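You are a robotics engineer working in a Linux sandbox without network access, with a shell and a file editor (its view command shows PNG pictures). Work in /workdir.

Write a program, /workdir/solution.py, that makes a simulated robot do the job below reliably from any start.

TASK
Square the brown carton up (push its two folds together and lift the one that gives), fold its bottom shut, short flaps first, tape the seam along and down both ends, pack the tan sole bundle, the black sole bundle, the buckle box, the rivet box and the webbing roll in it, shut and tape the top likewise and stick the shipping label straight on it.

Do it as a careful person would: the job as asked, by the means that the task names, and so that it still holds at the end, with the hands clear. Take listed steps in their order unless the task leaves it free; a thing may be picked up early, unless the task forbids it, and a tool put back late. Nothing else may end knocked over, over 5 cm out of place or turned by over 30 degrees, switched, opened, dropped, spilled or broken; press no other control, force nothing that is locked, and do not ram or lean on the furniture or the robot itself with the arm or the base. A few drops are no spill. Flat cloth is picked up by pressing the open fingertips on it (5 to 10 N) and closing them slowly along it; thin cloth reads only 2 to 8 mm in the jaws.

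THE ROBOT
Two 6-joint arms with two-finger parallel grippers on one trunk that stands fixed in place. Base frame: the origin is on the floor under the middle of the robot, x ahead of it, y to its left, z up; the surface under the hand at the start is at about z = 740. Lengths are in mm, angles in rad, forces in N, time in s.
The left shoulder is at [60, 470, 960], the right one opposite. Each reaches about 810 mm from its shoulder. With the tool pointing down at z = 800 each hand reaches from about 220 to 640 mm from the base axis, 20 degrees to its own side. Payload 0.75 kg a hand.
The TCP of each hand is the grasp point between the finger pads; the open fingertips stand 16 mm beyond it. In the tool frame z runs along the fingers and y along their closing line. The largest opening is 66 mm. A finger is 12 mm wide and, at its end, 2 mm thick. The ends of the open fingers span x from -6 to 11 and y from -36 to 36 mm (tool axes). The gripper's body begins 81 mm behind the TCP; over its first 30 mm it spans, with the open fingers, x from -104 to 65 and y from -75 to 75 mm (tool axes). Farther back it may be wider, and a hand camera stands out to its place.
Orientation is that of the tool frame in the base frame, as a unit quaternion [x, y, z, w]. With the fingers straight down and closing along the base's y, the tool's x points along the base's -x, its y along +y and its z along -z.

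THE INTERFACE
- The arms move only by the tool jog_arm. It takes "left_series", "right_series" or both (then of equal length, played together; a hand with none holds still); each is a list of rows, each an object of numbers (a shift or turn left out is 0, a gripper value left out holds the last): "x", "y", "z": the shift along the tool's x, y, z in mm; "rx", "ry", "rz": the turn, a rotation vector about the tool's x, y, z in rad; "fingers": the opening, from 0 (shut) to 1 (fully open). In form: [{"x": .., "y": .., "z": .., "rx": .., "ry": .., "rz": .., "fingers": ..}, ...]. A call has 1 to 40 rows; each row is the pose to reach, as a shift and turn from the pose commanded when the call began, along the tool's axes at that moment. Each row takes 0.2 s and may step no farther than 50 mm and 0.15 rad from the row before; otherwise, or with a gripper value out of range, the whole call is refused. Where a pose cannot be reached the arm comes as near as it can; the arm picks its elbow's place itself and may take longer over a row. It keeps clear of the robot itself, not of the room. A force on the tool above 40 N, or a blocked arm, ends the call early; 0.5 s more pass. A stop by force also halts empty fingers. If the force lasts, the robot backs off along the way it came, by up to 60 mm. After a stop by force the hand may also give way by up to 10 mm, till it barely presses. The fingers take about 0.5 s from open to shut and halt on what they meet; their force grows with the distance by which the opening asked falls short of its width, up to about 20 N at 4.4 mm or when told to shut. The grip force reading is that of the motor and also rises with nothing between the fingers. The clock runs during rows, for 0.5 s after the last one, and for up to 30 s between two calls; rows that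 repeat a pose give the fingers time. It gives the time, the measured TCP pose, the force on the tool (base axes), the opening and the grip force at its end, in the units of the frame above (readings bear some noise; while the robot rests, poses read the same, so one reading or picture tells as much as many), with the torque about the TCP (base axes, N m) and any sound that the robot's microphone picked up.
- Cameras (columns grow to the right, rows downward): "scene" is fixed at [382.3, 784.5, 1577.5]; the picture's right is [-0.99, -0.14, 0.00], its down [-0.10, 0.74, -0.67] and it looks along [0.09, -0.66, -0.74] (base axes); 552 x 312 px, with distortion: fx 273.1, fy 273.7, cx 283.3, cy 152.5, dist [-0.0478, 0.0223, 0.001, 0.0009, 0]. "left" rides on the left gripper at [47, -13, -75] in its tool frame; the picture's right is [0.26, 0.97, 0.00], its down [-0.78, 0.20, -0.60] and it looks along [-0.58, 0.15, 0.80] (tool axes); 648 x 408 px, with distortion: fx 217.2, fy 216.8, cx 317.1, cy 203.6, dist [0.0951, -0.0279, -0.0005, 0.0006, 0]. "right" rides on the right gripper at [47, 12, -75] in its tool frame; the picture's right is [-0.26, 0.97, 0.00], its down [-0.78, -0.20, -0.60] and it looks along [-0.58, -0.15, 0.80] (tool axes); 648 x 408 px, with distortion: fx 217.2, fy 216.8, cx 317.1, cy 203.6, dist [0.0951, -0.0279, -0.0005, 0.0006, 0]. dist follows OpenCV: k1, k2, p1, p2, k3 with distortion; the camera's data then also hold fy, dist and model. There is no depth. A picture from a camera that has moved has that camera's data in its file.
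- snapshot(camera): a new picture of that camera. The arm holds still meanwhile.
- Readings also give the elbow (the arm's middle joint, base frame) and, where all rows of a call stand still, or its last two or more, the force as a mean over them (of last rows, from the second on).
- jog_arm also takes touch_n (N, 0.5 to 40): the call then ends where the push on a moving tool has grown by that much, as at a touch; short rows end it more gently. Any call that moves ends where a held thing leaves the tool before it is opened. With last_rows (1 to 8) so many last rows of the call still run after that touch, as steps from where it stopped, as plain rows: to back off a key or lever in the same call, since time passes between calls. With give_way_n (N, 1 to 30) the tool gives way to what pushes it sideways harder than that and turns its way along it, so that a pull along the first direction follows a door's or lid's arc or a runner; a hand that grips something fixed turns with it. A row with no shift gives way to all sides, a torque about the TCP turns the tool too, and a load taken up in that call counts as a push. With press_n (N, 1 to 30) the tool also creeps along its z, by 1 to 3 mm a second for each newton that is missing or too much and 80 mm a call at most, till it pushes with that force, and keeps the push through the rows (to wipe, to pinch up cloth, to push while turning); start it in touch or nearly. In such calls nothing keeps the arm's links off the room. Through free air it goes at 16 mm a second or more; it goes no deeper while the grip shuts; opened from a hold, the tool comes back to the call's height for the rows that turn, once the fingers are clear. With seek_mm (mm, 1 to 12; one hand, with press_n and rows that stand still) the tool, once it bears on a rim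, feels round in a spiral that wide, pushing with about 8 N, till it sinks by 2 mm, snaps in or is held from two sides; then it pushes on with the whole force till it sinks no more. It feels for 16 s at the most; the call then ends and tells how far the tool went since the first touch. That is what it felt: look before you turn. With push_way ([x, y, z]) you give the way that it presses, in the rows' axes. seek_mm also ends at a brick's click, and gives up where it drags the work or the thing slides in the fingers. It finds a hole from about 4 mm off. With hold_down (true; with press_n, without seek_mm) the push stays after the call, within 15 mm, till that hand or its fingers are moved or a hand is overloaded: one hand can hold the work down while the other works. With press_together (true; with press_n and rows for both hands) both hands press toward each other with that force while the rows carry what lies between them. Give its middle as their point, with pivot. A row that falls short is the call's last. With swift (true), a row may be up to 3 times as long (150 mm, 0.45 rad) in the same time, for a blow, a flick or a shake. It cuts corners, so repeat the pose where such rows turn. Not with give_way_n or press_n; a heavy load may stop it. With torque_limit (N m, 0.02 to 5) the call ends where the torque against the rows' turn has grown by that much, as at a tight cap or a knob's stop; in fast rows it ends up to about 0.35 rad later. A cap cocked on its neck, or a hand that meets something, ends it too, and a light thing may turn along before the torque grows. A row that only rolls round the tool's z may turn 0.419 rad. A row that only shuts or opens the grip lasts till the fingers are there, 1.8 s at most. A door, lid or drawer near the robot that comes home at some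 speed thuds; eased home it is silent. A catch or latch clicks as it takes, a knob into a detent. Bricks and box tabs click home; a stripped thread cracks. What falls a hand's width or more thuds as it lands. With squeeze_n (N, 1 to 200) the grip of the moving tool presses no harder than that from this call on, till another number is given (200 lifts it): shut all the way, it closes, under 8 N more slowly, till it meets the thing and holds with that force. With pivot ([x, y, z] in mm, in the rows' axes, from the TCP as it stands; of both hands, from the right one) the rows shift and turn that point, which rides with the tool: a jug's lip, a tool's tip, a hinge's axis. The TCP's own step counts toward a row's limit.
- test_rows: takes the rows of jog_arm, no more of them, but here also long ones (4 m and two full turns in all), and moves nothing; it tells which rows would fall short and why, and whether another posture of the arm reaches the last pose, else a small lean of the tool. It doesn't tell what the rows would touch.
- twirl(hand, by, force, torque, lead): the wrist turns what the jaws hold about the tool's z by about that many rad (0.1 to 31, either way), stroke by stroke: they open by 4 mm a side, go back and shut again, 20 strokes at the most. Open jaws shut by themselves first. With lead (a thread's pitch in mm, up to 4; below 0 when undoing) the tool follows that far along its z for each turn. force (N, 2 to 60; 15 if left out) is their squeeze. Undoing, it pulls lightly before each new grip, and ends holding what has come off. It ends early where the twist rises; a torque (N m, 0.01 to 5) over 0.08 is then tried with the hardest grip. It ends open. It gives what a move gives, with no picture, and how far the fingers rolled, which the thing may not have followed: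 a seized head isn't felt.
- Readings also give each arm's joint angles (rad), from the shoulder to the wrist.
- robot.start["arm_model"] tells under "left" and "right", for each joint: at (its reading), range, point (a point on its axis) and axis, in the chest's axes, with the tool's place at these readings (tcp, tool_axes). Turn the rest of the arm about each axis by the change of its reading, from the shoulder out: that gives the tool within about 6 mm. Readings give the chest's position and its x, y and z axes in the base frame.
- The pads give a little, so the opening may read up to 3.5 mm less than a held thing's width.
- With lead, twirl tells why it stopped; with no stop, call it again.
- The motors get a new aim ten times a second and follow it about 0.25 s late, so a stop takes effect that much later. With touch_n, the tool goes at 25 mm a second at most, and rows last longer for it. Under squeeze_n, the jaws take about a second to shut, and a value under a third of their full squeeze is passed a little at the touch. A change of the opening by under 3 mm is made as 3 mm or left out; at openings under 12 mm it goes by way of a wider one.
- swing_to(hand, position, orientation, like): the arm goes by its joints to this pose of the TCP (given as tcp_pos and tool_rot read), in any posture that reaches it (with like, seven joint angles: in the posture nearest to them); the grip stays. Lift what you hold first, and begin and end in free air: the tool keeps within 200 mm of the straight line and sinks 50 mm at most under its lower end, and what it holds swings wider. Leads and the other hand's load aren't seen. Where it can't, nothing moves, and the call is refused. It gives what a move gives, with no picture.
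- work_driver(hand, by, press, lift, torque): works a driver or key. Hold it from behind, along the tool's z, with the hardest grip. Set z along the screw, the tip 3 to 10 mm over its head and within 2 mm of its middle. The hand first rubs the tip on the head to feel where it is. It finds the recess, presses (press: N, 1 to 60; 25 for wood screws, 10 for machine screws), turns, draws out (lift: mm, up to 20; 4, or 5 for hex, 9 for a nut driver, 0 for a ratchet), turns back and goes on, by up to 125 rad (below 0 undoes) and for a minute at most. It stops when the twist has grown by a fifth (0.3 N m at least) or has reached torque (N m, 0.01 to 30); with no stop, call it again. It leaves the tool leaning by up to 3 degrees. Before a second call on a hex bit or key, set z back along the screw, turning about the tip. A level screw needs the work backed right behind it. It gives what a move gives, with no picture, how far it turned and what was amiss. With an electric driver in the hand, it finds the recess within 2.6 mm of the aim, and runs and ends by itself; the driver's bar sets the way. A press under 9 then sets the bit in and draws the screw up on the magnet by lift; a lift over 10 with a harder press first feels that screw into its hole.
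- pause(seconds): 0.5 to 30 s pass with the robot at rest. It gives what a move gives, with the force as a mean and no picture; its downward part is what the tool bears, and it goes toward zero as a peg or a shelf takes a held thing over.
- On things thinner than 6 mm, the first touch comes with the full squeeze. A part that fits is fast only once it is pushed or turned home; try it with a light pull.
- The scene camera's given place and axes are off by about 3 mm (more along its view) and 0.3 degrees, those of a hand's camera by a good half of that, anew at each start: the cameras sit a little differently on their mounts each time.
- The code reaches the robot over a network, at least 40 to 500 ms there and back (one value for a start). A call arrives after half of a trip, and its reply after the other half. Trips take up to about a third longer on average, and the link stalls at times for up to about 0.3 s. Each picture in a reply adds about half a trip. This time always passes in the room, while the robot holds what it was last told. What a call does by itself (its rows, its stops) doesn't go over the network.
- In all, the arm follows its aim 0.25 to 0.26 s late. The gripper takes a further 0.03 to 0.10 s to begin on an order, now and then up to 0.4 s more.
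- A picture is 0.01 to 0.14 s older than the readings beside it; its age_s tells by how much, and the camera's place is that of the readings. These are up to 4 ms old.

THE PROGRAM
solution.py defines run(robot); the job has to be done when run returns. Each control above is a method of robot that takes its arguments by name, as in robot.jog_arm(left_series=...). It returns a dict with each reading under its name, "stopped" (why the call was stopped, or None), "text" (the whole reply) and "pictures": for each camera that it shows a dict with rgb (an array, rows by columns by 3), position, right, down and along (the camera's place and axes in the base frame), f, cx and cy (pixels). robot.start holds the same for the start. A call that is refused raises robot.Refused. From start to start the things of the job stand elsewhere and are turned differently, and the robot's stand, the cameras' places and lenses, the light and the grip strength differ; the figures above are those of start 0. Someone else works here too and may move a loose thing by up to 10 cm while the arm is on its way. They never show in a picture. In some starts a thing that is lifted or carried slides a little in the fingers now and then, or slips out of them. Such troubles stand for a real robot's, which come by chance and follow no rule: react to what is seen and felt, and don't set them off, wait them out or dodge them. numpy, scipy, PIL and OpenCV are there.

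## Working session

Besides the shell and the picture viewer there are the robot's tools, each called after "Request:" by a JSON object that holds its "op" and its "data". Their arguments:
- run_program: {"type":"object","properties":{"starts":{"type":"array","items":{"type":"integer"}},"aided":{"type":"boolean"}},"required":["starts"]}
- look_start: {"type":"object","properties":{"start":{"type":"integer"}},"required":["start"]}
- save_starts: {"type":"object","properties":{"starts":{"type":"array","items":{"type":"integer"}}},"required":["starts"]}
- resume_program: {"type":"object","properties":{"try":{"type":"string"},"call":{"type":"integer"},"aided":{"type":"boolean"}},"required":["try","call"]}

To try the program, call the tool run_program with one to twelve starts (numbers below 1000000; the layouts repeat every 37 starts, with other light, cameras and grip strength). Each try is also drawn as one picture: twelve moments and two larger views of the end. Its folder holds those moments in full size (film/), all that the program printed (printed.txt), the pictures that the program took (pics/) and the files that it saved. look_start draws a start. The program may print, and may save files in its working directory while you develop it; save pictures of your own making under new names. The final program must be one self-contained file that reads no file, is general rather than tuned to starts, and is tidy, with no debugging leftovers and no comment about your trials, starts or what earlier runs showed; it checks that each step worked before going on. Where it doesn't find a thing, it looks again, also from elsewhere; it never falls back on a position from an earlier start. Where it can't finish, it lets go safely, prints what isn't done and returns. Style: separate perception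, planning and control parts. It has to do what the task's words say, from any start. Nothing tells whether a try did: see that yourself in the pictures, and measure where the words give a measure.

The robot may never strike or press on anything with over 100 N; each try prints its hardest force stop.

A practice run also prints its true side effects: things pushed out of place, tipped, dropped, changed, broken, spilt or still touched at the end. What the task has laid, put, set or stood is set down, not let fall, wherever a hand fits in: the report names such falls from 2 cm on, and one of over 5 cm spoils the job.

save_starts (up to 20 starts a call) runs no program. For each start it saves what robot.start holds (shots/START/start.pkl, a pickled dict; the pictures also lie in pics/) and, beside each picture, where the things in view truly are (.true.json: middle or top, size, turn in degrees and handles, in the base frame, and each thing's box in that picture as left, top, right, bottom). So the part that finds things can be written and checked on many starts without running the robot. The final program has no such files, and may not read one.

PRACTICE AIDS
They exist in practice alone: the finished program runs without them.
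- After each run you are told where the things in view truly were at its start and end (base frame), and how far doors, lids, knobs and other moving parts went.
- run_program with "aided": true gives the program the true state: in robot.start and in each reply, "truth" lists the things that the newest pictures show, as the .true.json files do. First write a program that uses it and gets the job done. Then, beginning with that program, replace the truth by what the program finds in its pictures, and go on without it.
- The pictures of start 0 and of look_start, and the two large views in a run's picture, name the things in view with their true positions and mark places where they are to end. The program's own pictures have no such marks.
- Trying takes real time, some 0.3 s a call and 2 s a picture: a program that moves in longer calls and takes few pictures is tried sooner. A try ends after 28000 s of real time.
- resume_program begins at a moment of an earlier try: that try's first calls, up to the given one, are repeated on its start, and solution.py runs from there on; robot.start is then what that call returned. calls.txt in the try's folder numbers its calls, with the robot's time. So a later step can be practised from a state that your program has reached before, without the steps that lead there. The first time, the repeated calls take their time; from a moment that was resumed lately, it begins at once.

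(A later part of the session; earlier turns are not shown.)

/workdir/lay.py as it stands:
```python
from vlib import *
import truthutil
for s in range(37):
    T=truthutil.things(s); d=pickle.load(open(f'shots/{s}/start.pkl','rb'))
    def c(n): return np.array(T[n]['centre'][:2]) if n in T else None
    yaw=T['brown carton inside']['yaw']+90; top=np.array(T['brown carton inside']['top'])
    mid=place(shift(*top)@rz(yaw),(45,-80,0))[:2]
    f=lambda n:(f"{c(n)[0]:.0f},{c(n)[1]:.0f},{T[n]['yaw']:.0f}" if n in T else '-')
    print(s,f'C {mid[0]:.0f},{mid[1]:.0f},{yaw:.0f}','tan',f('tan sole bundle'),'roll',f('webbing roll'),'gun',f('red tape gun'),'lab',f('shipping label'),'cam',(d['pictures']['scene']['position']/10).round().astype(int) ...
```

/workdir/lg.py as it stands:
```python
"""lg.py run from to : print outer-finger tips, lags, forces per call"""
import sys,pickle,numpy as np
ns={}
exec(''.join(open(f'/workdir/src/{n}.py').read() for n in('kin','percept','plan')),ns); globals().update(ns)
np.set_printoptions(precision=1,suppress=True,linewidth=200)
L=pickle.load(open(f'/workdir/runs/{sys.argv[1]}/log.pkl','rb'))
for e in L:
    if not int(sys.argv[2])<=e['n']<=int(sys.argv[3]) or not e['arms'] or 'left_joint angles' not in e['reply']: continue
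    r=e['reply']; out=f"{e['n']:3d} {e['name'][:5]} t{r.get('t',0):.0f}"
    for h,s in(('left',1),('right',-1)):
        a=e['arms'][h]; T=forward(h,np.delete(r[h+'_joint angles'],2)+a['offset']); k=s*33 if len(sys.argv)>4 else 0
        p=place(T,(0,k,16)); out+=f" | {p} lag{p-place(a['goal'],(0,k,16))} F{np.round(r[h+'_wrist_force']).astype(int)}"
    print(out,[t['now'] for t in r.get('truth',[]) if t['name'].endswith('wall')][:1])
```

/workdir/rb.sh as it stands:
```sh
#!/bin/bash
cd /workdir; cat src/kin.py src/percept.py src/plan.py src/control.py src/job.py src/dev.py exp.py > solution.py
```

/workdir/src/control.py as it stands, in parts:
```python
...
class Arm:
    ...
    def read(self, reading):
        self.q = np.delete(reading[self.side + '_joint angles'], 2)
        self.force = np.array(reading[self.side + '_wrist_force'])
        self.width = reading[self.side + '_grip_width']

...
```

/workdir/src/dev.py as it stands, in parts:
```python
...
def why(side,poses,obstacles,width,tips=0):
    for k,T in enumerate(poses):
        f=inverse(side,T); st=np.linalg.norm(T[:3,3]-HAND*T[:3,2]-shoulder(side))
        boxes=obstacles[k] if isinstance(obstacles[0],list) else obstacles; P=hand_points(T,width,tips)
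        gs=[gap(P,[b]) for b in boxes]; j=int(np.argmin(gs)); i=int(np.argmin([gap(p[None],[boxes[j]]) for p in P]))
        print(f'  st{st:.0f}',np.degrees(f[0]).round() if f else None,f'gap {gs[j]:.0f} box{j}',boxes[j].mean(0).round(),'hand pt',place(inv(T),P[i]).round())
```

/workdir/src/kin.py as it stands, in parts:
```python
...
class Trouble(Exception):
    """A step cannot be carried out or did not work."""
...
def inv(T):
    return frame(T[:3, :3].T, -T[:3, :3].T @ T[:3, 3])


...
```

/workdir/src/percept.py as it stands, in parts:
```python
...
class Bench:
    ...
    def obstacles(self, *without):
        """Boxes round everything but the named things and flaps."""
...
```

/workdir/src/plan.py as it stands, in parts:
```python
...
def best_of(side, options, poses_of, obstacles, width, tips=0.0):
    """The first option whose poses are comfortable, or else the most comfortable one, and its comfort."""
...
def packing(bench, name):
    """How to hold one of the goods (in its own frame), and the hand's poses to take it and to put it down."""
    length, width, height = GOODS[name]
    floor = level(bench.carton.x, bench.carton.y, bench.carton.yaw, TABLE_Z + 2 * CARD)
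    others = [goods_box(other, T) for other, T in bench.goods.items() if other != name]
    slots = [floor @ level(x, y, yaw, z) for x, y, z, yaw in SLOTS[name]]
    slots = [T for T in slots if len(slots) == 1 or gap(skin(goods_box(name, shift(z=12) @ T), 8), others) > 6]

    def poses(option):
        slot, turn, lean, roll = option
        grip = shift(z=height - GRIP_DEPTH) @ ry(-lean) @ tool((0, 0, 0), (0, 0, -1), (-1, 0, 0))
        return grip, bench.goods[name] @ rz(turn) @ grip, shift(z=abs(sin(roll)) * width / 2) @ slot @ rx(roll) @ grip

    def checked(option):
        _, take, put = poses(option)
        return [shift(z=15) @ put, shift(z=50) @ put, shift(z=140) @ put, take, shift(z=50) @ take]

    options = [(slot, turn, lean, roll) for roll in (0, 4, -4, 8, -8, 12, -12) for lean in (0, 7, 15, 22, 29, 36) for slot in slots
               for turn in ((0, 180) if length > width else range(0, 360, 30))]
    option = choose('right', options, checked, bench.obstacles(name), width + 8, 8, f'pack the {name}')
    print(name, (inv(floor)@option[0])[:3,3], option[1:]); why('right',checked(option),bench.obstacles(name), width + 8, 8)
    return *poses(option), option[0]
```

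```bash
cd /workdir && cat src/job.py src/dev.py; cat exp.py; cat mock.py
```

```text
def touch_down(rig, sides, depth):
    """Lower the hands until they rest on something; returns the fingertip heights there."""
    start = {s: rig.arms[s].goal for s in sides}
    found, gone = {}, 0.0
    while len(found) < len(sides) and gone < depth:
        gone += 3.0
        rig.move(**{s: shift(z=-gone) @ start[s] for s in sides if s not in found}, speed=20)
        for s in sides:
            if s not in found and rig.arms[s].lag[2] > 3.0:
                found[s] = tip_of(rig.arms[s].pose)[2]
    return found


SURVEY = [(400, 110, 950, 20, -90, -30), (500, 110, 890, 20, -30, -30), (400, 110, 890, 0, -120, 90),
          (350, 230, 890, 40, 0, 0), (500, 350, 950, 40, -30, 120), (350, 350, 890, 40, -150, 30), (380, 400, 1060, 0, 0, 0)]


def leaning(side, x, y, z, tilt=0.0, towards=0.0, yaw=0.0):
    """A pose of the left hand, or its mirror image for the right one; at yaw 0 the camera is on the robot's side."""
    s = SIDE[side]
    return tool((x, s * y, z), (sin(tilt) * cos(towards), s * sin(tilt) * sin(towards), -cos(tilt)), (-cos(yaw), -s * sin(yaw), 0))


def survey(rig):
    views = [rig.eyes.view(camera, picture) for camera, picture in rig.robot.start['pictures'].items()]
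    for left, right in zip((6, 0, 1, 2, 3, 4, 5), (6, 3, 4, 5, 0, 1, 2)):
        rig.move(leaning('left', *SURVEY[left]), leaning('right', *SURVEY[right]), free=True, fingers=66)
        views += [rig.look(camera) for camera in ('left', 'right', 'scene')[:3 if left in (6, 2) else 2]]
    offsets, boards, edge, flat, tally = rig.eyes.calibrate(views)
    for side, arm in rig.arms.items():
        arm.correct(offsets[side])
    return boards, edge, flat, tally


def open_tube(rig, C, slide):
    """Push the two folds together and lift the right one until the tube is open."""
    left, right = rig.arms['left'], rig.arms['right']

    def span():
        return np.linalg.norm(place(left.pose, (0, 33, TIP)) - place(right.pose, (0, -33, TIP)))

    def follow(shears, forces, speed, rows=2):
        for shear, force in zip(shears, forces):
            L, R, way = opening_stage(C, shear, heights, slide)
            if rig.move(L, R, speed=speed, rows=rows, push={'left': -force * way * (1, 1, 0), 'right': force * way}):
                raise Trouble('the carton blocks the hands')

    for heights in ((2, 8.5), (1.5, 10), (1, 7), (3, 8.5)):
        ready, near = (opening_stage(C, 2, heights, slide, back_off)[:2] for back_off in (13, 5))
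        rig.move(*[[shift(z=h) @ T for h in (90, 16)] for T in ready], fingers=66, free=True)
        rig.rehearse({side: shift(z=3) @ T for side, T in zip(SIDE, ready)}, dict(zip(SIDE, near)))
        rig.move(*opening_stage(C, 2, heights, slide)[:2], speed=12)
        follow((2,), (8,), 10, rows=5)
        flat = span()
        if abs(flat - LENGTH - WIDTH) < 8:
            follow((4, 6, 10, 13, 16, 23, 30), (12, 16, 18, 18, 17, 16, 15), 40)
            print('span', flat, span(), ang())
            if flat - 25 < span() < flat - 3:
                break
            follow((16, 10, 2), (12, 10, 4), 40)
        rig.move(*[[T, shift(z=30) @ T] for T in near], speed=40, push={'left': (0, 0, 0), 'right': (0, 0, 0)})
    else:
        raise Trouble('neither fold gives')
    follow((45, 60, 72, 82), (15, 14, 12, 10), 60)
    print('max', ang())
    return heights


def approach(rig, poses, widths, without=()):
    """Bring both hands, one after the other, to poses in free air."""
    for side, arm in rig.arms.items():
        if gap(hand_points(poses[OTHER[side]], 66), arm.boxes()) < 30:
            rig.travel(side, home(side), without=without)
    for side, T in poses.items():
        rig.travel(side, T, widths[side], without)
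    rig.settle(*poses)


def turn_over(rig, goal, force=8.0):
    """Take the carton between the hands by two opposite corners, roll it half a turn and stand it on its taped bottom."""
    carton = rig.bench.carton
    start = carton.rim @ shift(z=-63) @ rz(DIAGONAL)
    end = level(goal.x, goal.y, goal.yaw - DIAGONAL, TABLE_Z + 63 + CARD / 2)
    high = [level(*A[:2, 3], heading(A), 935) for A in (start, end)]
    stages = [(start, 0), (high[0], 0)] + [(between(*high, k ** 2 / 36, 0), 30 * k) for k in range(1, 7)] + [(end, 180)]
    body = [place(inv(start), plate) for plate in carton.solids()]

    def pose(stage, option, off=0.0):
        (A, roll), (side, way, camera, tilts, swivel) = stage, option
        return A @ rx(way * roll) @ straddle(side, carton.shear, np.interp(roll, (0, 180), tilts), camera, swivel, off)

    def both(stages, off=0.0):
        return {side: [pose(stage, hands[side], off) for stage in stages] for side in SIDE}

    def pushes(stage):
        return {side: -SIDE[side] * force * stage[0][:3, 0] + vec(0, 0, 0.6) for side in SIDE}

    shares = [{side: [(side, way, camera, tilts, swivel) for swivel in (0, -8, 8) for camera in (1, -1)
                      for tilts in ((25, -35), (15, -40), (35, -40), (35, -30))] for side in SIDE} for way in (1, -1)]
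    obstacles = [rig.bench.obstacles('carton') + [place(A @ rx(roll), plate) for plate in body] * (roll % 180 == 0)
                 for A, roll in stages]
    hands = choose_both(shares, lambda option: [pose(stage, option, 18) for stage in stages], obstacles,
                        dict.fromkeys(SIDE, 66), what='turn the carton over')
    print(hands)
    approach(rig, {side: pose(stages[0], hands[side], 30) for side in SIDE}, dict.fromkeys(SIDE, 66))
    rig.move(**both(stages[:1]), speed=40)
    rig.move(**both(stages[:1]), push=pushes(stages[0])); show('left','right')
    for k in (1,3,5,7):
        rig.move(**both(stages[max(1,k-1):k+1]), speed=100, push=pushes(stages[k])); show('left','right'); rig.look('scene'); C=tcarton(); print(place(C,tube_middle(90)).round(),(C[:3,0]*57).round())
    rig.move(**both([(shift(z=12) @ end, 180)]), speed=80); rig.look('scene'); C=tcarton(); print(place(C,tube_middle(90)).round(),(C[:3,0]*57).round())
    rig.move(**both([(shift(z=-2) @ end, 180)]), speed=25); show('left','right')
    rig.move(**both(stages[-1:], 30), speed=60, push=dict.fromkeys(SIDE, (0, 0, 0)))
    rig.bench.carton = goal


def bend(rig, names, angle, force, alongs=(0,)):
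    """Push two opposite flaps to an angle, each with a pair of shut fingertips, and hold them until the creases have set."""
    carton = rig.bench.carton
    way = np.sign(angle - carton.flaps[names[0]])
    stages = [carton.changed({name: carton.flaps[name] + k * (angle - carton.flaps[name]) for name in names})
              for k in np.linspace(0, 1, 5)]

    def pose(stage, option, off=0.0):
        name, along, pointing = option
        return pressing(stage, name, stage.flaps[name], pointing, way, along, off=off)

    def both(stages, off=0.0):
        return {side: [pose(stage, hands[side], off)[0] for stage in stages] for side in SIDE}

    shares = [{side: [(name, along, T) for T in pointings((15, 30, 45))] for side, name in zip(SIDE, order)}
              for along in alongs for order in (names, names[::-1])]
    hands = choose_both(shares, lambda option: [pose(stage, option, 13)[0] for stage in stages[::2]],
                        [rig.bench.obstacles('carton') + stage.solids() for stage in stages[::2]],
                        dict.fromkeys(SIDE, 0), what='bend the flaps')
    print({s:(h[0],h[1],h[2][:3,2],h[2][:3,0]) for s,h in hands.items()})
    approach(rig, {side: pose(carton, hands[side], 13)[0] for side in SIDE}, dict.fromkeys(SIDE, 0))
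    rig.move(**both(stages[:1]), speed=40)
    rig.move(**both(stages[1:]), speed=60, push={side: force * pose(stages[-1], hands[side])[1] for side in SIDE}); show('left','right')
    rig.robot.pause(seconds=2.5); rig.look('scene'); MOCK or pb('held')
    rig.move(**both(stages[3:0:-1], 8), speed=90, push=dict.fromkeys(SIDE, (0, 0, 0)))
    rig.bench.carton = carton.changed(dict.fromkeys(names, 0.58 * angle))


def pack(rig, name):
    """Take one of the goods with the right hand and set it down in its place in the carton."""
    bench, arm = rig.bench, rig.arms['right']
    length, width, height = GOODS[name]
    grip, take, put, slot = packing(bench, name)
    rig.travel('right', shift(z=50) @ take, 66); rig.settle('right'); rig.look('right')
    rig.move(right=take, speed=60, free=True); show('right')
    print(rig.grip('right', 0))
    arm.carry([goods_box(name, inv(grip))], 2.0, place(inv(grip), (0, 0, height / 2)))
    del bench.goods[name]
    rig.move(right=shift(z=50) @ take, speed=80, free=True); show('right')
    rig.travel('right', shift(z=140) @ put); rig.settle('right'); rig.look('right')
    rig.move(right=shift(z=15) @ put, speed=100, free=True); show('right')
    rig.move(right=put, speed=30); show('right')
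    arm.carry()
    rig.grip('right', width + 7)
    bench.goods[name] = slot
    rig.move(right=shift(z=130) @ put, free=True); rig.look('right')
    if not MOCK: print(inv(slot)@tgood(name)[:,3], spy.truth[name]['yaw']+90-bench.carton.yaw, spy.truth[name].get('tilt'))


import pickle, os, sys, copy
np.set_printoptions(precision=1, suppress=True, linewidth=200)
RESUME = None
class Spy:
    """dev proxy: counts calls, logs replies and state"""
    def __init__(s, robot):
        s.r = robot; s.Refused = robot.Refused; s.start = robot.start; s.n = 0; s.truth = {}; s.log = []; s.rig = None; s.now={}
        s.see(robot.start, 'start', {})
    def see(s, r, name, kw):
        s.now = {t['name']: t for t in r.get('truth', [])}
        s.truth.update(s.now)
        pics = r.get('pictures', {})
        for c, p in pics.items():
            if not MOCK: cv2.imwrite(f'p{s.n:03d}_{c}.png', np.ascontiguousarray(p['rgb'][:, :, ::-1]))
        e = {k: v for k, v in r.items() if k != 'pictures'}
        e['cams'] = {c: {k: v for k, v in p.items() if k != 'rgb'} for c, p in pics.items()}
        s.log.append(dict(n=s.n, name=name, reply=e, eyes=copy.deepcopy({k: v for k, v in s.rig.eyes.__dict__.items() if k != 'arms'}) if s.rig else None, arms=copy.deepcopy({h: a.__dict__ for h, a in s.rig.arms.items()}) if s.rig else None))
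        extra = [l for l in r.get('text', '').split('\n') if not l.startswith(('t:', 'left_', 'right_', 'chest', 'left joints', 'right joints', 'taken'))]
        extra=[l for l in extra if l and not (l.startswith('stops so far') and not r['stopped'])]
        if extra and name != 'start': print(f'   !!{s.n}', ' / '.join(extra)[:230])
    def __getattr__(s, name):
        def call(**kw):
            r = getattr(s.r, name)(**kw); s.n += 1; s.see(r, name, kw); return r
        return call
def show(*sides, tag=''):
    out = f'{spy.n:3d} {tag}'
    for h in sides:
        a = g.arms[h]
        out += f' {h[0]} tip{tip_of(a.pose).round().astype(int)} lag{a.lag.round().astype(int)} F{a.force.round().astype(int)} w{a.width:.0f}'
    print(out)
def box(tag=''):
    T = spy.now
    print(f'{spy.n:3d} {tag} box:', ' '.join(f"{''.join(w[0] for w in n.split()[2:])}={t['now']:.0f}" for n, t in sorted(T.items()) if 'now' in t),
          (T['brown carton inside']['top'], T['brown carton inside']['yaw']) if 'brown carton inside' in T else '')
def ang(T=None):
    for n, t in (spy.now if T is None else T).items():
        if n.endswith(('left wall', 'right wall')): return t['now']
        if n.endswith('back wall'): return 180 - t['now']
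    return -1
def mark(name, **extra):
    state = dict(n=spy.n, rig={k: v for k, v in g.__dict__.items() if k not in ('robot','bench')}, bench=dump_bench(), truth=spy.truth, now=spy.now, extra=extra)
    state['rig'] = dict(state['rig'], arms={h: a.__dict__ for h, a in g.arms.items()}, reply=None, eyes={k: v for k, v in g.eyes.__dict__.items() if k != 'arms'})
    pickle.dump(state, open(f'mark_{name}.pkl', 'wb')); print(f'== mark {name} at call {spy.n}')
MOCK = False
def run(robot):
    global g, spy, L, R, S
    spy = Spy(robot); g = Rig(spy); spy.rig = g; S = {}
    if RESUME:
        state = pickle.load(open(f'/workdir/runs/{RESUME[0]}/mark_{RESUME[1]}.pkl', 'rb'))
        for h, d in state['rig'].pop('arms').items(): g.arms[h].__dict__.update(d)
        g.eyes.__dict__.update(state['rig'].pop('eyes'))
        state['rig'].pop('reply'); g.__dict__.update(state['rig'])
        spy.n = state['n']; spy.truth = dict(state['truth'], **({} if MOCK else spy.truth)); S = state['extra']
        if MOCK: spy.now = state.get('now', spy.truth)
        if MOCK: robot.adopt(g)
        if state.get('bench'): load_bench(state['bench'])
    L, R = g.arms['left'], g.arms['right']
    try: main()
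    except Trouble as e:
        import traceback; print('TROUBLE', e, [f.lineno for f in traceback.extract_tb(sys.exc_info()[2]) if f.name == 'main'], traceback.extract_tb(sys.exc_info()[2])[1].line)
    finally: pickle.dump(spy.log, open('log.pkl', 'wb'))

def tcarton(T=None):
    """true carton frame from truth entries"""
    T = spy.now if T is None else T
    a = ang(T)
    if a < 0: a = spy.__dict__.get('shear', 2.0)
    spy.shear = a
    fl = {(n.split()[3], n.split()[2]): t['now'] for n, t in T.items() if n.endswith('flap')}
    pl = carton_plates(a, fl); A, B, U, V = [], [], [], []
    ys = dict(front=(0, 1, 0), left=(0, -cos(a), sin(a)), back=(0, -1, 0), right=(0, cos(a), -sin(a)))
    for n, t in T.items():
        w = n.split()
        if n == 'brown carton': A.append(pl['front'].mean(0)); B.append(t['centre'])
        elif n.endswith('wall') and w[0] == 'brown': A.append(pl[w[2]].mean(0)); B.append(t['centre']); U.append((-1, 0, 0)); V.append(t['axis'])
        elif n.endswith('flap'): A.append(pl[w[3], w[2]].mean(0)); B.append(t['centre']); U.append(vec(*ys[w[2]]) * (1 if w[3] == 'bottom' else -1)); V.append(t['axis'])
    if len(A) < 2: return None
    A, B = np.array(A), np.array(B, float)
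    M = (B - B.mean(0)).T @ (A - A.mean(0)) + 3000 * np.array(V).T @ np.array(U)
    u, _, vt = np.linalg.svd(M); Rm = u @ np.diag([1, 1, np.linalg.det(u @ vt)]) @ vt
    return frame(Rm, B.mean(0) - Rm @ A.mean(0))

def tbox(legs=True):
    if MOCK and g.bench is not None and g.bench.carton is not None: return g.bench.carton
    """standing carton from truth"""
    C = tcarton(); a = spy.shear; m = place(C, tube_middle(a)); up = 'bottom' if C[2, 0] < 0 else 'top'
    fl = {n.split()[2]: t['now'] for n, t in spy.truth.items() if n.endswith(up + ' flap')}
    yaw = np.degrees(np.arctan2(C[1, 1], C[0, 1]))
    if up == 'top': fl = dict(fl, front=fl['back'], back=fl['front']); a = 180 - a
    if abs(wrap(yaw - 70)) > 90: yaw = wrap(yaw + 180); fl = dict(front=fl['back'], back=fl['front'], left=fl['right'], right=fl['left'])
    return Carton(m[0], m[1], yaw, a, up == 'bottom', fl)
def pb(tag=''):
    b = tbox(); C = tcarton(); legs = [round(t['now']) for n, t in sorted(spy.now.items()) if n.endswith(('front top flap', 'back top flap'))]
    print(f'{spy.n:3d} {tag} box {b.x:.0f},{b.y:.0f},{place(C, tube_middle(spy.shear))[2]:.0f} h{b.yaw:.0f} sh{b.shear:.0f} tilt{np.degrees(np.arccos(min(1, abs(C[2, 0])))):.0f}', ' '.join(f'{k[0]}{v:.0f}' for k, v in b.flaps.items()), 'legs', legs)
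def gun():
    t = spy.truth['red tape gun']; return level(*t['centre'][:2], t['yaw'], 778) @ shift(141, -50, 0)
def pg(b,tag=''):
    """believed and true roller place in the rim frame"""
    U=L.pose@inv(GUN_GRIP); t=spy.now.get('red tape gun'); B=inv(b.rim)@U
    s=f'{spy.n:3d} {tag} roller {B[:3,3].round()} lean {np.degrees(np.arctan2(-B[0,0],-B[2,0])):.0f} lag{(U[:3,3]-(L.goal@inv(GUN_GRIP))[:3,3]).round()} F{(inv(b.rim)[:3,:3]@L.force).round()} w{L.width:.1f}'
    if t: s+=f" err c{(inv(b.rim)[:3,:3]@(t['centre']-place(U,(-141,50,0)))).round()} h{(inv(b.rim)[:3,:3]@(t['handles'][0]-place(U,(-234,32,0)))).round()}"
    print(s)
    for n,t in spy.now.items():
        if n not in spy.known: spy.known.add(n); print('NEW',t)
def peek(side,b,at,frm,dist=120,obst=()):
    d=unit(vec(*at)-vec(*frm)); return choose(side,[b@tool(vec(*at)-d*dist,d,(0,0,1))@rz(k) for k in (0,180,90,-90)],lambda T:[T],list(obst),66)

def dump_bench():
    if g.bench is None: return None
    d=dict(g.bench.__dict__); c=d['carton']; d['carton']=None if c is None else (type(c).__name__,c.__dict__); return d
def load_bench(d):
    g.bench=Bench(d['edge'],d['boards']); g.bench.__dict__.update(d)
    if d['carton'] is not None: c=object.__new__(globals()[d['carton'][0]]); c.__dict__.update(d['carton'][1]); g.bench.carton=c
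def tgood(n):
    t=spy.truth[n]; return level(*t['centre'][:2],wrap(t['yaw']+90,180),t['centre'][2]-GOODS[n][2]/2)
def tbench():
    B=g.bench=Bench(level(250,0,0),{'right':vec(470,-325,0),'left':vec(460,385,0)})
    B.goods={n:tgood(n) for n in GOODS}; B.label=level(525,460,0,LABEL_Z); return B

def see(tag=''):
    g.look('scene')
    if not MOCK: pb(tag)
    g.bench.carton=tbox(); return g.bench.carton
def why(side,poses,obstacles,width,tips=0):
    for k,T in enumerate(poses):
        f=inverse(side,T); st=np.linalg.norm(T[:3,3]-HAND*T[:3,2]-shoulder(side))
        boxes=obstacles[k] if isinstance(obstacles[0],list) else obstacles; P=hand_points(T,width,tips)
        gs=[gap(P,[b]) for b in boxes]; j=int(np.argmin(gs)); i=int(np.argmin([gap(p[None],[boxes[j]]) for p in P]))
        print(f'  st{st:.0f}',np.degrees(f[0]).round() if f else None,f'gap {gs[j]:.0f} box{j}',boxes[j].mean(0).round(),'hand pt',place(inv(T),P[i]).round())
RESUME=('060_start1','flipped')
def main():
    see(); bend(g,('front','back'),-88,6); g.travel('left',home('left')); see('splayed'); mark('splayed')
    for n in GOODS: pack(g,n); see()
    mark('packed')
import sys,pickle,os,numpy as np
sys.path.insert(0,'/workdir')
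ns={}
exec(compile(open('/workdir/solution.py').read(),'/workdir/solution.py','exec'),ns); ns['MOCK']=True
from scipy.spatial.transform import Rotation
class M:
    class Refused(Exception): pass
    def __init__(s,start):
        s.start=pickle.load(open(f'/workdir/shots/{start}/start.pkl','rb'))
        import truthutil
        s.start['truth']=list(truthutil.things(start).values()); s.w={'left':66,'right':66}
    def adopt(s,g): s.start['truth']=list(ns['spy'].now.values())
    def rep(s):
        r=dict(s.start); r['pictures']={}; r['text']='t:'
        for h,a in ns['g'].arms.items():
            r[h+'_joint angles']=list(np.insert(a.q_goal,2,0)); r[h+'_grip_width']=s.w[h]
        return r
    def jog_arm(s,**k):
        for h in s.w:
            prev=np.eye(4)
            for r in k.get(h+'_series',[]):
                T=ns['nudge'](np.array([r[a] for a in ('x','y','z','rx','ry','rz')])); d=ns['as_six'](ns['inv'](prev)@T); prev=T
                if np.linalg.norm(d[:3])>50 or np.linalg.norm(d[3:])>.15: print('ROW TOO LONG',d)
                if 'fingers' in r: s.w[h]=r['fingers']*66
        return s.rep()
    def swing_to(s,hand,position,orientation,like=None):
        r=s.rep(); a=ns['g'].arms[hand]; q=np.delete(like,2); r[hand+'_joint angles']=list(np.insert(q+a.sag(q)-ns['FRICTION_BAND']*a.way,2,0)); return r
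    def pause(s,seconds): return s.rep()
    def snapshot(s,camera): return dict(s.start,text='')
m=M(int(sys.argv[1]) if len(sys.argv)>1 else 0)
os.chdir('/tmp'); ns['run'](m)
```

```bash
cd /workdir && ls runs/060_start1 runs/060_start1/film | head -60; python3 lay.py | head -60; cat vlib.py mont.py truthutil.py
```

```text
runs/060_start1:
calls.txt
film
film.png
log.pkl
mark_flipped.pkl
p000_scene.png
p289_scene.png
p298_scene.png
p300_scene.png
p302_scene.png
p304_scene.png
p306_scene.png
p309_scene.png
pics
printed.txt
solution.py

runs/060_start1/film:
00_538s.png
01_538s.png
02_538s.png
03_538s.png
04_555s.png
05_559s.png
06_562s.png
07_566s.png
08_569s.png
09_569s.png
10_572s.png
11_572s.png
0 C 401,67,-4 tan 565,-374,83 roll 453,-200,80 gun 455,356,-2 lab 532,503,-92 cam [ 38  78 158]
1 C 440,20,0 tan 405,-250,-87 roll 545,-403,-90 gun - lab 525,460,-90 cam [ 14  68 155]
2 C 442,13,7 tan 402,-246,-85 roll 547,-394,-88 gun 438,310,-4 lab 519,455,-94 cam [ -5 -83 232]
3 C 440,-27,-9 tan 402,-287,-89 roll 535,-446,-92 gun - lab 525,410,-90 cam [ 47 -79 154]
4 C 498,21,2 tan 456,-230,-85 roll 602,-377,-88 gun 494,308,-2 lab 571,454,-92 cam [ 24  74 148]
5 C 422,-30,-16 tan 433,-285,-100 roll 534,-466,-103 gun - lab 525,410,-90 cam [  18 -111  159]
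6 C 428,46,69 tan 393,-234,-91 roll 523,-396,-94 gun - lab 494,457,-92 cam [ 14 -96 172]
7 C 410,70,-2 tan 364,-173,-88 roll 503,-328,-91 gun 454,360,0 lab 525,510,-90 cam [ 60  89 138]
8 C 422,11,-7 tan 493,-246,-94 roll 614,-415,-97 gun 507,312,-1 lab 582,460,-91 cam [ 20 103 176]
9 C 485,80,-10 tan 438,-178,-95 roll 556,-348,-98 gun 454,360,0 lab 525,510,-90 cam [-41  99 205]
10 C 422,21,3 tan 428,-230,-96 roll 543,-403,-99 gun - lab 516,463,-87 cam [ 24 -84 171]
11 C 360,14,-3 tan 387,-232,-91 roll 516,-395,-94 gun - lab 490,457,-91 cam [ 28  78 150]
12 C 405,-24,-2 tan 370,-340,-66 roll 556,-434,-69 gun - lab 493,410,-88 cam [  6  68 147]
13 C 422,-18,-3 tan 393,-295,-79 roll 553,-427,-82 gun 455,262,-2 lab 532,409,-92 cam [  5 -53 161]
14 C 442,119,-1 tan 403,-127,-87 roll 542,-281,-90 gun 473,408,-2 lab 550,555,-92 cam [ 44  91 148]
15 C 442,20,7 tan 352,-251,-78 roll 515,-379,-81 gun - lab 495,457,-90 cam [ 15  74 149]
16 C 482,68,8 tan 471,-191,-80 roll 629,-325,-83 gun 504,360,0 lab 575,510,-90 cam [ 30  79 155]
17 C 474,-21,-6 tan 491,-268,-91 roll 621,-430,-94 gun 493,257,1 lab 561,408,-89 cam [ 31 -99 207]
18 C 491,65,-10 tan 514,-185,-93 roll 637,-353,-96 gun 553,361,0 lab 625,510,-90 cam [ 37 -88 169]
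19 C 369,-76,-1 tan 345,-328,-83 roll 495,-472,-86 gun 411,206,-1 lab 485,354,-91 cam [ 46  63 155]
20 C 382,-32,3 tan 359,-280,-82 roll 512,-420,-85 gun 427,262,-2 lab 503,410,-92 cam [ 16 -72 148]
21 C 383,48,-4 tan 424,-239,-78 roll 587,-367,-81 gun - lab 526,506,-89 cam [-57  93 202]
22 C 475,-19,-6 tan 381,-439,-4 roll 549,-317,-7 gun - lab 575,410,-90 cam [ 32  61 160]
23 C 474,81,5 tan 405,-199,-87 roll 545,-352,-90 gun 454,360,0 lab 525,510,-90 cam [ 36  86 146]
24 C 458,-54,3 tan 475,-300,-83 roll 625,-444,-86 gun 504,260,0 lab 575,410,-90 cam [ 51  59 166]
25 C 448,19,16 tan 393,-244,-83 roll 544,-386,-86 gun - lab 521,457,-91 cam [ 36  82 143]
26 C 473,15,10 tan 446,-253,-74 roll 616,-371,-77 gun 504,310,0 lab 575,460,-90 cam [ 26  76 156]
27 C 468,13,-3 tan 479,-243,-95 roll 596,-414,-98 gun - lab 595,449,-96 cam [ 35  68 160]
28 C 440,70,0 tan 426,-172,-84 roll 574,-318,-87 gun 455,356,4 lab 517,510,-86 cam [ 50  93 137]
29 C 387,32,1 tan 419,-218,-86 roll 561,-369,-89 gun - lab 525,460,-90 cam [ 11 -57 155]
30 C 416,-71,4 tan 404,-336,-91 roll 533,-498,-94 gun 454,210,0 lab 525,360,-90 cam [ 23  62 154]
31 C 368,-110,1 tan 357,-346,-87 roll 497,-500,-90 gun 419,209,2 lab 486,360,-88 cam [   4 -133  200]
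32 C 440,-80,0 tan 405,-350,-87 roll 545,-503,-90 gun 454,210,0 lab 525,360,-90 cam [ 16  63 150]
33 C 390,54,-6 tan 408,-193,-87 roll - gun 490,360,5 lab 549,515,-85 cam [  6  74 157]
34 C 428,-32,-1 tan 387,-279,-87 roll 526,-433,-90 gun 417,257,-2 lab 493,405,-92 cam [  11 -130  199]
35 C 479,-65,-6 tan 405,-327,-85 roll 549,-477,-88 gun - lab 525,360,-90 cam [ 21  47 166]
36 C 440,20,0 tan 427,-234,-79 roll 587,-366,-82 gun 457,312,-5 lab 541,454,-95 cam [ 22  79 144]
import pickle,numpy as np,cv2,sys,glob
for f in ('kin','percept'): exec(compile(open(f'/workdir/src/{f}.py').read(),f'/workdir/src/{f}.py','exec'))
np.set_printoptions(precision=1,suppress=True,linewidth=200)
def load(run):
    """pictures of a run with the readings before them"""
    log=pickle.load(open(f'/workdir/runs/{run}/log.pkl','rb')); out=[]; last=None; truth={}
    for e in log:
        r=e['reply']; truth=dict(truth,**{t['name']:t for t in r.get('truth',[])})
        if 'left_joint angles' in r: last=r
        for c,p in r['cams'].items():
            p=dict(p,rgb=cv2.imread(f'/workdir/runs/{run}/p{e["n"]:03d}_{c}.png')[:,:,::-1])
            out.append(dict(n=e['n'],cam=c,pic=p,reading=last,truth=truth,arms=e['arms'],eyes=e.get('eyes'),q={h:np.delete(last[h+'_joint angles'],2) for h in SIDE},w={h:last[h+'_grip_width'] for h in SIDE}))
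    return out
def mkview(s):
    v=View(s['pic'])
    for h in SIDE:
        T=forward(h,s['q'][h])
        if h==s['cam']: v.hide(finger_solids(T,s['w'][h]))
        else: v.hide(hand_solids(T,s['w'][h])+limb_solids(h,s['q'][h]))
    return v
def draw(v,parts,scale=1,wire=False):
    im=np.clip(v.rgb,0,255).astype(np.uint8)[:,:,::-1].copy(); im[v.hidden>0]=im[v.hidden>0]//2+np.uint8([40,0,0])
    im=cv2.resize(im,None,fx=scale,fy=scale,interpolation=cv2.INTER_CUBIC)
    for c,solids in parts:
        if wire:
            pairs=np.array([(8*k+a,8*k+b) for k in range(len(solids)) for a,b in CUBE_EDGES]); share=np.tile(np.linspace(0,1,25),len(pairs)); pairs=np.repeat(pairs,25,0)
        else: pairs,share,normal=v.outline(solids)
        if not len(pairs): continue
        px,ok=v.project(along_edges(np.concatenate(solids),pairs,share))
        for u in px[ok]: cv2.circle(im,tuple(np.round((u+.5)*scale-.5).astype(int).tolist()),0 if wire else 1,(255,0,255),-1)
    return im
def tile(ims,cols,path):
    H=max(i.shape[0] for i in ims);W=max(i.shape[1] for i in ims); M=np.zeros(((len(ims)+cols-1)//cols*H,cols*W,3),np.uint8)
    for k,i in enumerate(ims): M[k//cols*H:k//cols*H+i.shape[0],k%cols*W:k%cols*W+i.shape[1]]=i
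    cv2.imwrite(path,M)
exec(compile(open('/workdir/src/control.py').read(),'/workdir/src/control.py','exec'))
def eyes_of(s,raw=False):
    arms={h:Arm(h,s['reading']) for h in SIDE}; e=Eyes(arms)
    if s['arms'] and not raw:
        for h in SIDE: arms[h].__dict__.update(s['arms'][h]); arms[h].read(s['reading'])
        e.__dict__.update(s['eyes'])
    return e
def view_of(s,raw=False): return eyes_of(s,raw).view(s['cam'],s['pic'])
def grey(a): return cv2.cvtColor(np.clip(128+127*a,0,255).astype(np.uint8),cv2.COLOR_GRAY2BGR)
def ortho(v,z,x0,x1,y0,y1,px=3,step=20):
    """top view at height z: up=+x, left=+y, with grid labels"""
    X,Y=np.meshgrid(np.arange(x1,x0,-1/px),np.arange(y1,y0,-1/px),indexing='ij')
    im=np.clip(v.from_above(v.rgb,z,np.dstack([X,Y]))[0],0,255).astype(np.uint8)[:,:,::-1].copy()
    for x in range(int(np.ceil(x0/step)*step),int(x1),step):
        r=int((x1-x)*px); cv2.putText(im,str(x),(0,r+4),0,.35,(0,255,255),1)
        for y in range(int(np.ceil(y0/step)*step),int(y1),step): cv2.circle(im,(int((y1-y)*px),r),1,(0,255,255),-1)
    for y in range(int(np.ceil(y0/step)*step),int(y1),step): cv2.putText(im,str(y),(int((y1-y)*px)-10,10),0,.35,(0,255,255),1)
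    return im
def face(v,F,x0,x1,y0,y1,px=3,step=20):
    """picture rectified on the xy plane of frame F (x right, y up)"""
    Y,X=np.meshgrid(np.arange(y1,y0,-1/px),np.arange(x0,x1,1/px),indexing='ij')
    p,ok=v.project(place(F,np.dstack([X,Y,0*X]).reshape(-1,3))); p=np.where(ok[:,None],p,-50).reshape(*X.shape,2)
    im=np.clip(v.sample(v.rgb,p),0,255).astype(np.uint8)[:,:,::-1].copy()
    for y in range(int(np.ceil(y0/step)*step),int(y1),step):
        r=int((y1-y)*px); cv2.putText(im,str(y),(0,r+4),0,.35,(0,255,255),1)
        for x in range(int(np.ceil(x0/step)*step),int(x1),step): cv2.circle(im,(int((x-x0)*px),r),1,(0,255,255),-1)
    for x in range(int(np.ceil(x0/step)*step),int(x1),step): cv2.putText(im,str(x),(int((x-x0)*px)-10,10),0,.35,(0,255,255),1)
    return im
import sys,cv2,numpy as np,glob
# usage: mont.py out cols scale files...
out,cols,sc=sys.argv[1],int(sys.argv[2]),float(sys.argv[3])
ims=[]
for f in sys.argv[4:]:
    crop=None
    if '@' in f: f,c=f.split('@'); crop=[int(v) for v in c.split(',')]
    im=cv2.imread(f)
    if crop: im=im[crop[1]:crop[3],crop[0]:crop[2]]
    im=cv2.resize(im,None,fx=sc,fy=sc,interpolation=cv2.INTER_CUBIC if sc>1 else cv2.INTER_AREA)
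    cv2.putText(im,f.split('/')[-1][:-4],(3,12),0,.45,(0,255,255),1)
    ims.append(im)
H=max(i.shape[0] for i in ims);W=max(i.shape[1] for i in ims)
rows=(len(ims)+cols-1)//cols
M=np.zeros((rows*H,cols*W,3),np.uint8)
for k,i in enumerate(ims): M[k//cols*H:k//cols*H+i.shape[0],k%cols*W:k%cols*W+i.shape[1]]=i
cv2.imwrite(out,M)
import json,glob,pickle
def things(s):
    T={}
    for c in ('scene','left','right'):
        for t in json.load(open(f'shots/{s}/pics/000_{c}.true.json'))['things']:
            T.setdefault(t['name'],t)
    return T
```

View /workdir/start0/pics/000_scene.png

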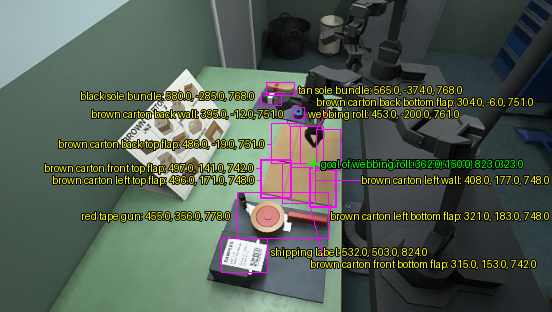

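```bash
cd /workdir && python3 - <<'E'
s=open('src/plan.py').read()
old=s[s.index("    options = [(slot, turn, lean, roll) for roll in (0, 4"):]
new='''    for slot in slots:
        options = [(slot, turn, lean, roll) for roll in (0, 4, -4, 8, -8, 12, -12) for lean in (0, 7, 15, 22, 29, 36)
                   for turn in ((0, 180) if length > width else range(0, 360, 30))]
        option, comfort = best_of('right', options, checked, bench.obstacles(name), width + 8, 8)
        if option:
            print(name, (inv(floor)@option[0])[:3,3], option[1:], comfort); why('right',checked(option),bench.obstacles(name), width + 8, 8)
            return *poses(option), slot
    raise Trouble(f'there is no room to pack the {name}')
'''
open('src/plan.py','w').write(s.replace(old,new))
E
./rb.sh; time python3 mock.py 1 2>&1 | cut -c1-170
```

```text
bend the flaps comfort 0.36
{'left': ('front', 0, array([-0.4,  0.2, -0.9]), array([ 0.2, -0.9, -0.4])), 'right': ('back', 0, array([ 0.7,  0. , -0.7]), array([0., 1., 0.]))}
314  l tip[226 -65 851] lag[0 0 0] F[0 0 0] w0 r tip[518 -34 848] lag[0 0 0] F[0 0 0] w0
== mark splayed at call 319
tan sole bundle [38.  0.  0.] (0, 0, 8) 1.0
  st532 [53. 46. 68.  6. 60. 46.] gap 13 box17 [367.  63. 879.] hand pt [ 25.  76. -80.]
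  st536 [53. 43. 67.  6. 64. 47.] gap 18 box17 [367.  63. 879.] hand pt [ 25.  76. -80.]
  st556 [53. 38. 58.  5. 78. 48.] gap 43 box17 [367.  63. 879.] hand pt [ 2. 39. -0.]
  st410 [ 33.  28. 106.   0.  46.  30.] gap 13 box21 [ 385. -160.  879.] hand pt [  25.   76. -112.]
  st417 [ 33.  22. 104.   0.  54.  30.] gap 13 box21 [ 385. -160.  879.] hand pt [ 25.  76. -80.]
322  r tip[ 405 -250  774] lag[0 0 0] F[0 0 0] w66
0.0
324  r tip[ 405 -250  824] lag[0 0 0] F[0 0 0] w0
327  r tip[373 -14 791] lag[0 0 0] F[0 0 0] w0
328  r tip[373 -14 776] lag[0 0 0] F[0 0 0] w0
black sole bundle [-31.   0.   0.] (0, 0, -8) 1.0
  st530 [53. 45. 69. -6. 72. 51.] gap 12 box8 [373. -11. 766.] hand pt [13. 33.  5.]
  st534 [53. 42. 67. -5. 76. 50.] gap 23 box21 [ 385. -160.  879.] hand pt [-25. -76. -80.]
  st555 [53. 38. 59. -5. 90. 49.] gap 51 box21 [ 385. -160.  879.] hand pt [  2. -37.  -0.]
  st370 [ 21.  22. 116.   0.  42.  18.] gap 35 box3 [ 470. -325.  744.] hand pt [-1. 28.  6.]
  st377 [ 21.  16. 114.   0.  50.  18.] gap 60 box0 [650.   0. 690.] hand pt [-16.  28. -72.]
335  r tip[ 405 -340  774] lag[0 0 0] F[0 0 0] w66
0.0
337  r tip[ 405 -340  824] lag[0 0 0] F[0 0 0] w0
340  r tip[378 -76 790] lag[0 0 0] F[0 0 0] w0
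341  r tip[378 -76 775] lag[0 0 0] F[0 0 0] w0
buckle box [ 36. -33.  38.] (0, 7, 8) 1.0
  st539 [53. 44. 66.  0. 60. 49.] gap 17 box17 [367.  63. 879.] hand pt [ 25.  76. -80.]
  st545 [53. 41. 63.  0. 65. 49.] gap 34 box17 [367.  63. 879.] hand pt [ 22.  52. -42.]
  st571 [53. 39. 50.  0. 80. 49.] gap 60 box0 [650.   0. 690.] hand pt [-16.  28. -72.]
  st527 [26. 47. 70. -4. 57. 32.] gap 21 box19 [488. -37. 868.] hand pt [  25.   76. -112.]
  st532 [26. 42. 68. -4. 63. 31.] gap 29 box19 [488. -37. 868.] hand pt [ 25.  76. -80.]
348  r tip[ 560 -242  772] lag[0 0 0] F[0 0 0] w66
0.0
350  r tip[ 560 -242  822] lag[0 0 0] F[0 0 0] w0
353  r tip[406 -13 826] lag[0 0 0] F[0 0 0] w0
354  r tip[406 -13 811] lag[0 0 0] F[0 0 0] w0
rivet box [-29. -30.  38.] (0, 0, -4) 0.9977957209148087
  st543 [50. 45. 64. -3. 74. 46.] gap 12 box21 [ 385. -160.  879.] hand pt [-25. -76. -80.]
  st549 [50. 42. 61. -3. 79. 46.] gap 36 box21 [ 385. -160.  879.] hand pt [ -5. -50. -47.]
  st574 [50. 40. 48. -3. 94. 45.] gap 60 box0 [650.   0. 690.] hand pt [-16.  25. -72.]
  st523 [17. 46. 72.  0. 62. 21.] gap 25 box5 [ 545. -403.  761.] hand pt [  2. -33.  -0.]
  st527 [17. 42. 70.  0. 68. 21.] gap 60 box0 [650.   0. 690.] hand pt [-16.  25. -72.]
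361  r tip[ 560 -320  768] lag[0 0 0] F[0 0 0] w66
0.0
363  r tip[ 560 -320  818] lag[0 0 0] F[0 0 0] w0
366  r tip[408 -74 820] lag[0 0 0] F[0 0 0] w0
367  r tip[408 -74 805] lag[0 0 0] F[0 0 0] w0
webbing roll [-29.  34.  38.] (0, 0, -4) 1.0
  st499 [55. 37. 80. -3. 66. 52.] gap 13 box21 [ 385. -160.  879.] hand pt [-25. -76. -80.]
  st505 [55. 34. 78. -3. 71. 51.] gap 30 box21 [ 385. -160.  879.] hand pt [ -6. -58. -57.]
  st531 [55. 29. 69. -3. 85. 51.] gap 58 box21 [ 385. -160.  879.] hand pt [ -8. -36.   5.]
  st490 [ 8. 41. 83.  0. 55.  8.] gap 22 box3 [ 470. -325.  744.] hand pt [-1. 31.  6.]
  st494 [ 8. 36. 82.  0. 62.  8.] gap 60 box0 [650.   0. 690.] hand pt [-16.  31. -72.]
374  r tip[ 545 -403  760] lag[0 0 0] F[0 0 0] w66
0.0
376  r tip[ 545 -403  810] lag[0 0 0] F[0 0 0] w0
379  r tip[344 -79 814] lag[0 0 0] F[0 0 0] w0
380  r tip[344 -79 799] lag[0 0 0] F[0 0 0] w0
== mark packed at call 384
real	0m8.444s
user	0m8.332s
sys	0m0.164s
```

Request:
{"op": "resume_program", "data": {"try": "runs/060_start1", "call": 309, "aided": true}}

```text
start 1: the program ran to its end; ended at 603 s after 13 calls; force stops 0; side effects: none; picture: runs/061_start1/film.png
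truly, at the start (base frame, mm): tan sole bundle middle [405.0, -250.0, 768.0], turned -87.0 degrees; brown carton inside top [395.0, 100.0, 823.0], turned -90.0 degrees; black sole bundle middle [405.0, -340.0, 768.0], turned -87.0 degrees; buckle box middle [560.0, -242.0, 767.0], turned -94.0 degrees; rivet box middle [560.0, -320.0, 765.0], turned -94.0 degrees; webbing roll middle [545.0, -403.0, 761.0], turned -90.0 degrees; shipping label middle [525.0, 460.0, 824.0], turned -90.0 degrees; brown carton right bottom flap middle [353.0, -90.0, 745.0], turned to -0.0 degrees (shut 90.0, open 0.0); brown carton back bottom flap middle [349.0, -60.0, 751.0], turned to 0.0 degrees (shut 90.0, open 0.0); brown carton back wall middle [440.0, -60.0, 751.0], turned to 178.0 degrees (shut 90.0, open 0.0); sample board middle [470.0, -325.0, 744.0], turned -90.0 degrees; brown carton left bottom flap middle [353.0, 130.0, 748.0], turned to 0.0 degrees (shut 90.0, open 0.0); brown carton front bottom flap middle [349.0, 100.0, 742.0], turned to 0.0 degrees (shut 90.0, open 0.0); brown carton back top flap middle [531.0, -60.0, 751.0], turned to 0.0 degrees (shut 90.0, open 0.0); brown carton left wall middle [440.0, 130.0, 748.0], turned to 2.0 degrees (shut 90.0, open 0.0); brown carton left top flap middle [527.0, 130.0, 748.0], turned to 0.0 degrees (shut 90.0, open 0.0)
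truly, at the end (base frame, mm): brown carton middle [419.0, 18.0, 792.0], turned -43.0 degrees; brown carton inside top [364.0, -42.0, 748.0], turned -43.0 degrees; black sole bundle middle [405.0, -340.0, 768.0], turned -87.0 degrees; buckle box middle [560.0, -242.0, 767.0], turned -94.0 degrees; webbing roll middle [545.0, -403.0, 761.0], turned -90.0 degrees; shipping label middle [525.0, 460.0, 824.0], turned -90.0 degrees; brown carton right top flap middle [458.0, -128.0, 878.0], turned to -19.2 degrees (shut 90.0, open 0.0); brown carton front top flap middle [425.0, 24.0, 883.0], turned to -12.0 degrees (shut 90.0, open 0.0); brown carton right wall middle [447.0, -119.0, 792.0], turned to 88.6 degrees (shut 90.0, open 0.0); brown carton back top flap middle [310.0, -105.0, 884.0], turned to -1.5 degrees (shut 90.0, open 0.0); brown carton right bottom flap middle [417.0, -92.0, 746.0], turned to 89.9 degrees (shut 90.0, open 0.0); brown carton front bottom flap middle [392.0, -12.0, 742.0], turned to 90.2 degrees (shut 90.0, open 0.0); brown carton back wall middle [311.0, -105.0, 792.0], turned to 91.4 degrees (shut 90.0, open 0.0); brown carton left top flap middle [282.0, 33.0, 880.0], turned to -1.4 degrees (shut 90.0, open 0.0); brown carton back bottom flap middle [339.0, -75.0, 742.0], turned to 90.2 degrees (shut 90.0, open 0.0); brown carton left bottom flap middle [314.0, 6.0, 746.0], turned to 89.9 degrees (shut 90.0, open 0.0)
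truly, parts that move: brown carton right bottom flap turns from 90 (shut) to 0 (open) degrees: -0 at the start, -0 to 90 on the way, 89.9 at the end; brown carton back bottom flap turns from 90 (shut) to 0 (open) degrees: 0 at the start, 0 to 90.3 on the way, 90.2 at the end; brown carton back wall turns from 90 (shut) to 0 (open) degrees: 178 at the start, 91.4 to 178 on the way, 91.4 at the end; brown carton left bottom flap turns from 90 (shut) to 0 (open) degrees: 0 at the start, 0 to 90 on the way, 89.9 at the end; brown carton front bottom flap turns from 90 (shut) to 0 (open) degrees: 0 at the start, 0 to 90.2 on the way, 90.2 at the end; brown carton back top flap turns from 90 (shut) to 0 (open) degrees: 0 at the start, -10.1 to 0.9 on the way, -1.5 at the end; brown carton left wall turns from 90 (shut) to 0 (open) degrees: 2 at the start, 2 to 88.6 on the way, 88.6 at the end; brown carton left top flap turns from 90 (shut) to 0 (open) degrees: 0 at the start, -12.9 to 0 on the way, -1.4 at the end
310  box 376,-49,793 h95 sh92 tilt0 f1 l-0 b0 r0 legs [1, 0]
bend the flaps comfort 0.36
{'left': ('front', 0, array([-0.4,  0.2, -0.9]), array([ 0.2, -0.9, -0.4])), 'right': ('back', 0, array([ 0.7,  0. , -0.7]), array([0., 1., 0.]))}
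317  l tip[280 -49 861] lag[54 16 10] F[11  8 20] w0 r tip[531 -49 871] lag[ 13 -14  23] F[-14 -19  23] w0
319 held box 393,-45,792 h136 sh91 tilt0 f-10 l-13 b-27 r-42 legs [-10, -27]
322 splayed box 365,-43,793 h137 sh91 tilt0 f-2 l-1 b-12 r-19 legs [-2, -12]
== mark splayed at call 322
TROUBLE there is no room to pack the tan sole bundle [1472] for n in GOODS: pack(g,n); see()
```

```bash
cd /workdir && ls runs/061_start1 runs/061_start1/film; python3 lg.py 061_start1 309 322 | cut -c1-220; python3 mont.py v/a.png 3 2 runs/061_start1/p310_scene.png@180,60,420,260 runs/061_start1/p319_scene.png@180,60,420,260 runs/061_start1/p322_scene.png@180,60,420,260
```

```text
runs/061_start1:
calls.txt
film
film.png
log.pkl
mark_splayed.pkl
p000_scene.png
p310_scene.png
p319_scene.png
p322_scene.png
pics
printed.txt
solution.py

runs/061_start1/film:
00_538s.png
01_566s.png
02_566s.png
03_572s.png
04_572s.png
05_572s.png
06_572s.png
07_593s.png
08_593s.png
09_603s.png
10_603s.png
11_603s.png
311 jog_a t578 | [313.4 -55.4 904.5] lag[-2.9 -0.4  3.9] F[ 0 -2  2] | [ 313.9 -176.7  805.8] lag[-0.1  0.6  1. ] F[ 1  1 -2] [88.5]
312 jog_a t583 | [313.  -54.8 902.4] lag[-3.3  0.2  1.8] F[0 1 1] | [434.  -40.2 906.3] lag[-2.4  1.5  3.6] F[-4 -4  2] [91.5]
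313 jog_a t584 | [316.6 -54.2 901.3] lag[0.2 0.8 0.7] F[-4  7  0] | [437.9 -41.4 903.5] lag[1.5 0.2 0.8] F[-5 -3  2] [91.5]
314 jog_a t585 | [317.1 -54.3 900.7] lag[0.7 0.7 0.1] F[-4  6 -1] | [438.3 -41.3 903.4] lag[1.8 0.3 0.7] F[5 1 3] [91.5]
315 jog_a t586 | [317.1 -54.3 900.7] lag[0.7 0.7 0.1] F[-4  5  0] | [437.5 -42.1 902.9] lag[ 1.  -0.5  0.1] F[5 2 0] [91.5]
316 jog_a t587 | [307.7 -54.4 896.3] lag[ 4.3  1.7 -4.5] F[ 6 -8 -2] | [446.1 -39.  903.3] lag[-3.4  1.6  0.6] F[-6 -3  1] [91.5]
317 jog_a t590 | [280.4 -48.9 861.2] lag[54.1 16.3 10. ] F[11  8 20] | [531.3 -48.6 871.3] lag[ 13.2 -14.4  23.1] F[-14 -19  23] [88.5]
318 pause t593 | [279.7 -48.7 860.5] lag[53.4 16.5  9.4] F[10 10 20] | [532.3 -48.1 872.5] lag[ 14.2 -13.9  24.2] F[-11 -18  23] [88.6]
320 jog_a t595 | [290.3 -56.  900.1] lag[ 2.1  1.4 -0.5] F[-5  6  0] | [464.8 -39.9 897.4] lag[ 0.6 -0.9 -5.2] F[7 3 0] [91.4]
321 jog_a t603 | [ 330.8  380.6 1050. ] lag[ 0.8  0.6 -0. ] F[ 3 -2  2] | [464.4 -40.1 898. ] lag[ 0.2 -1.1 -4.6] F[ 5  2 -1] [88.6]
```

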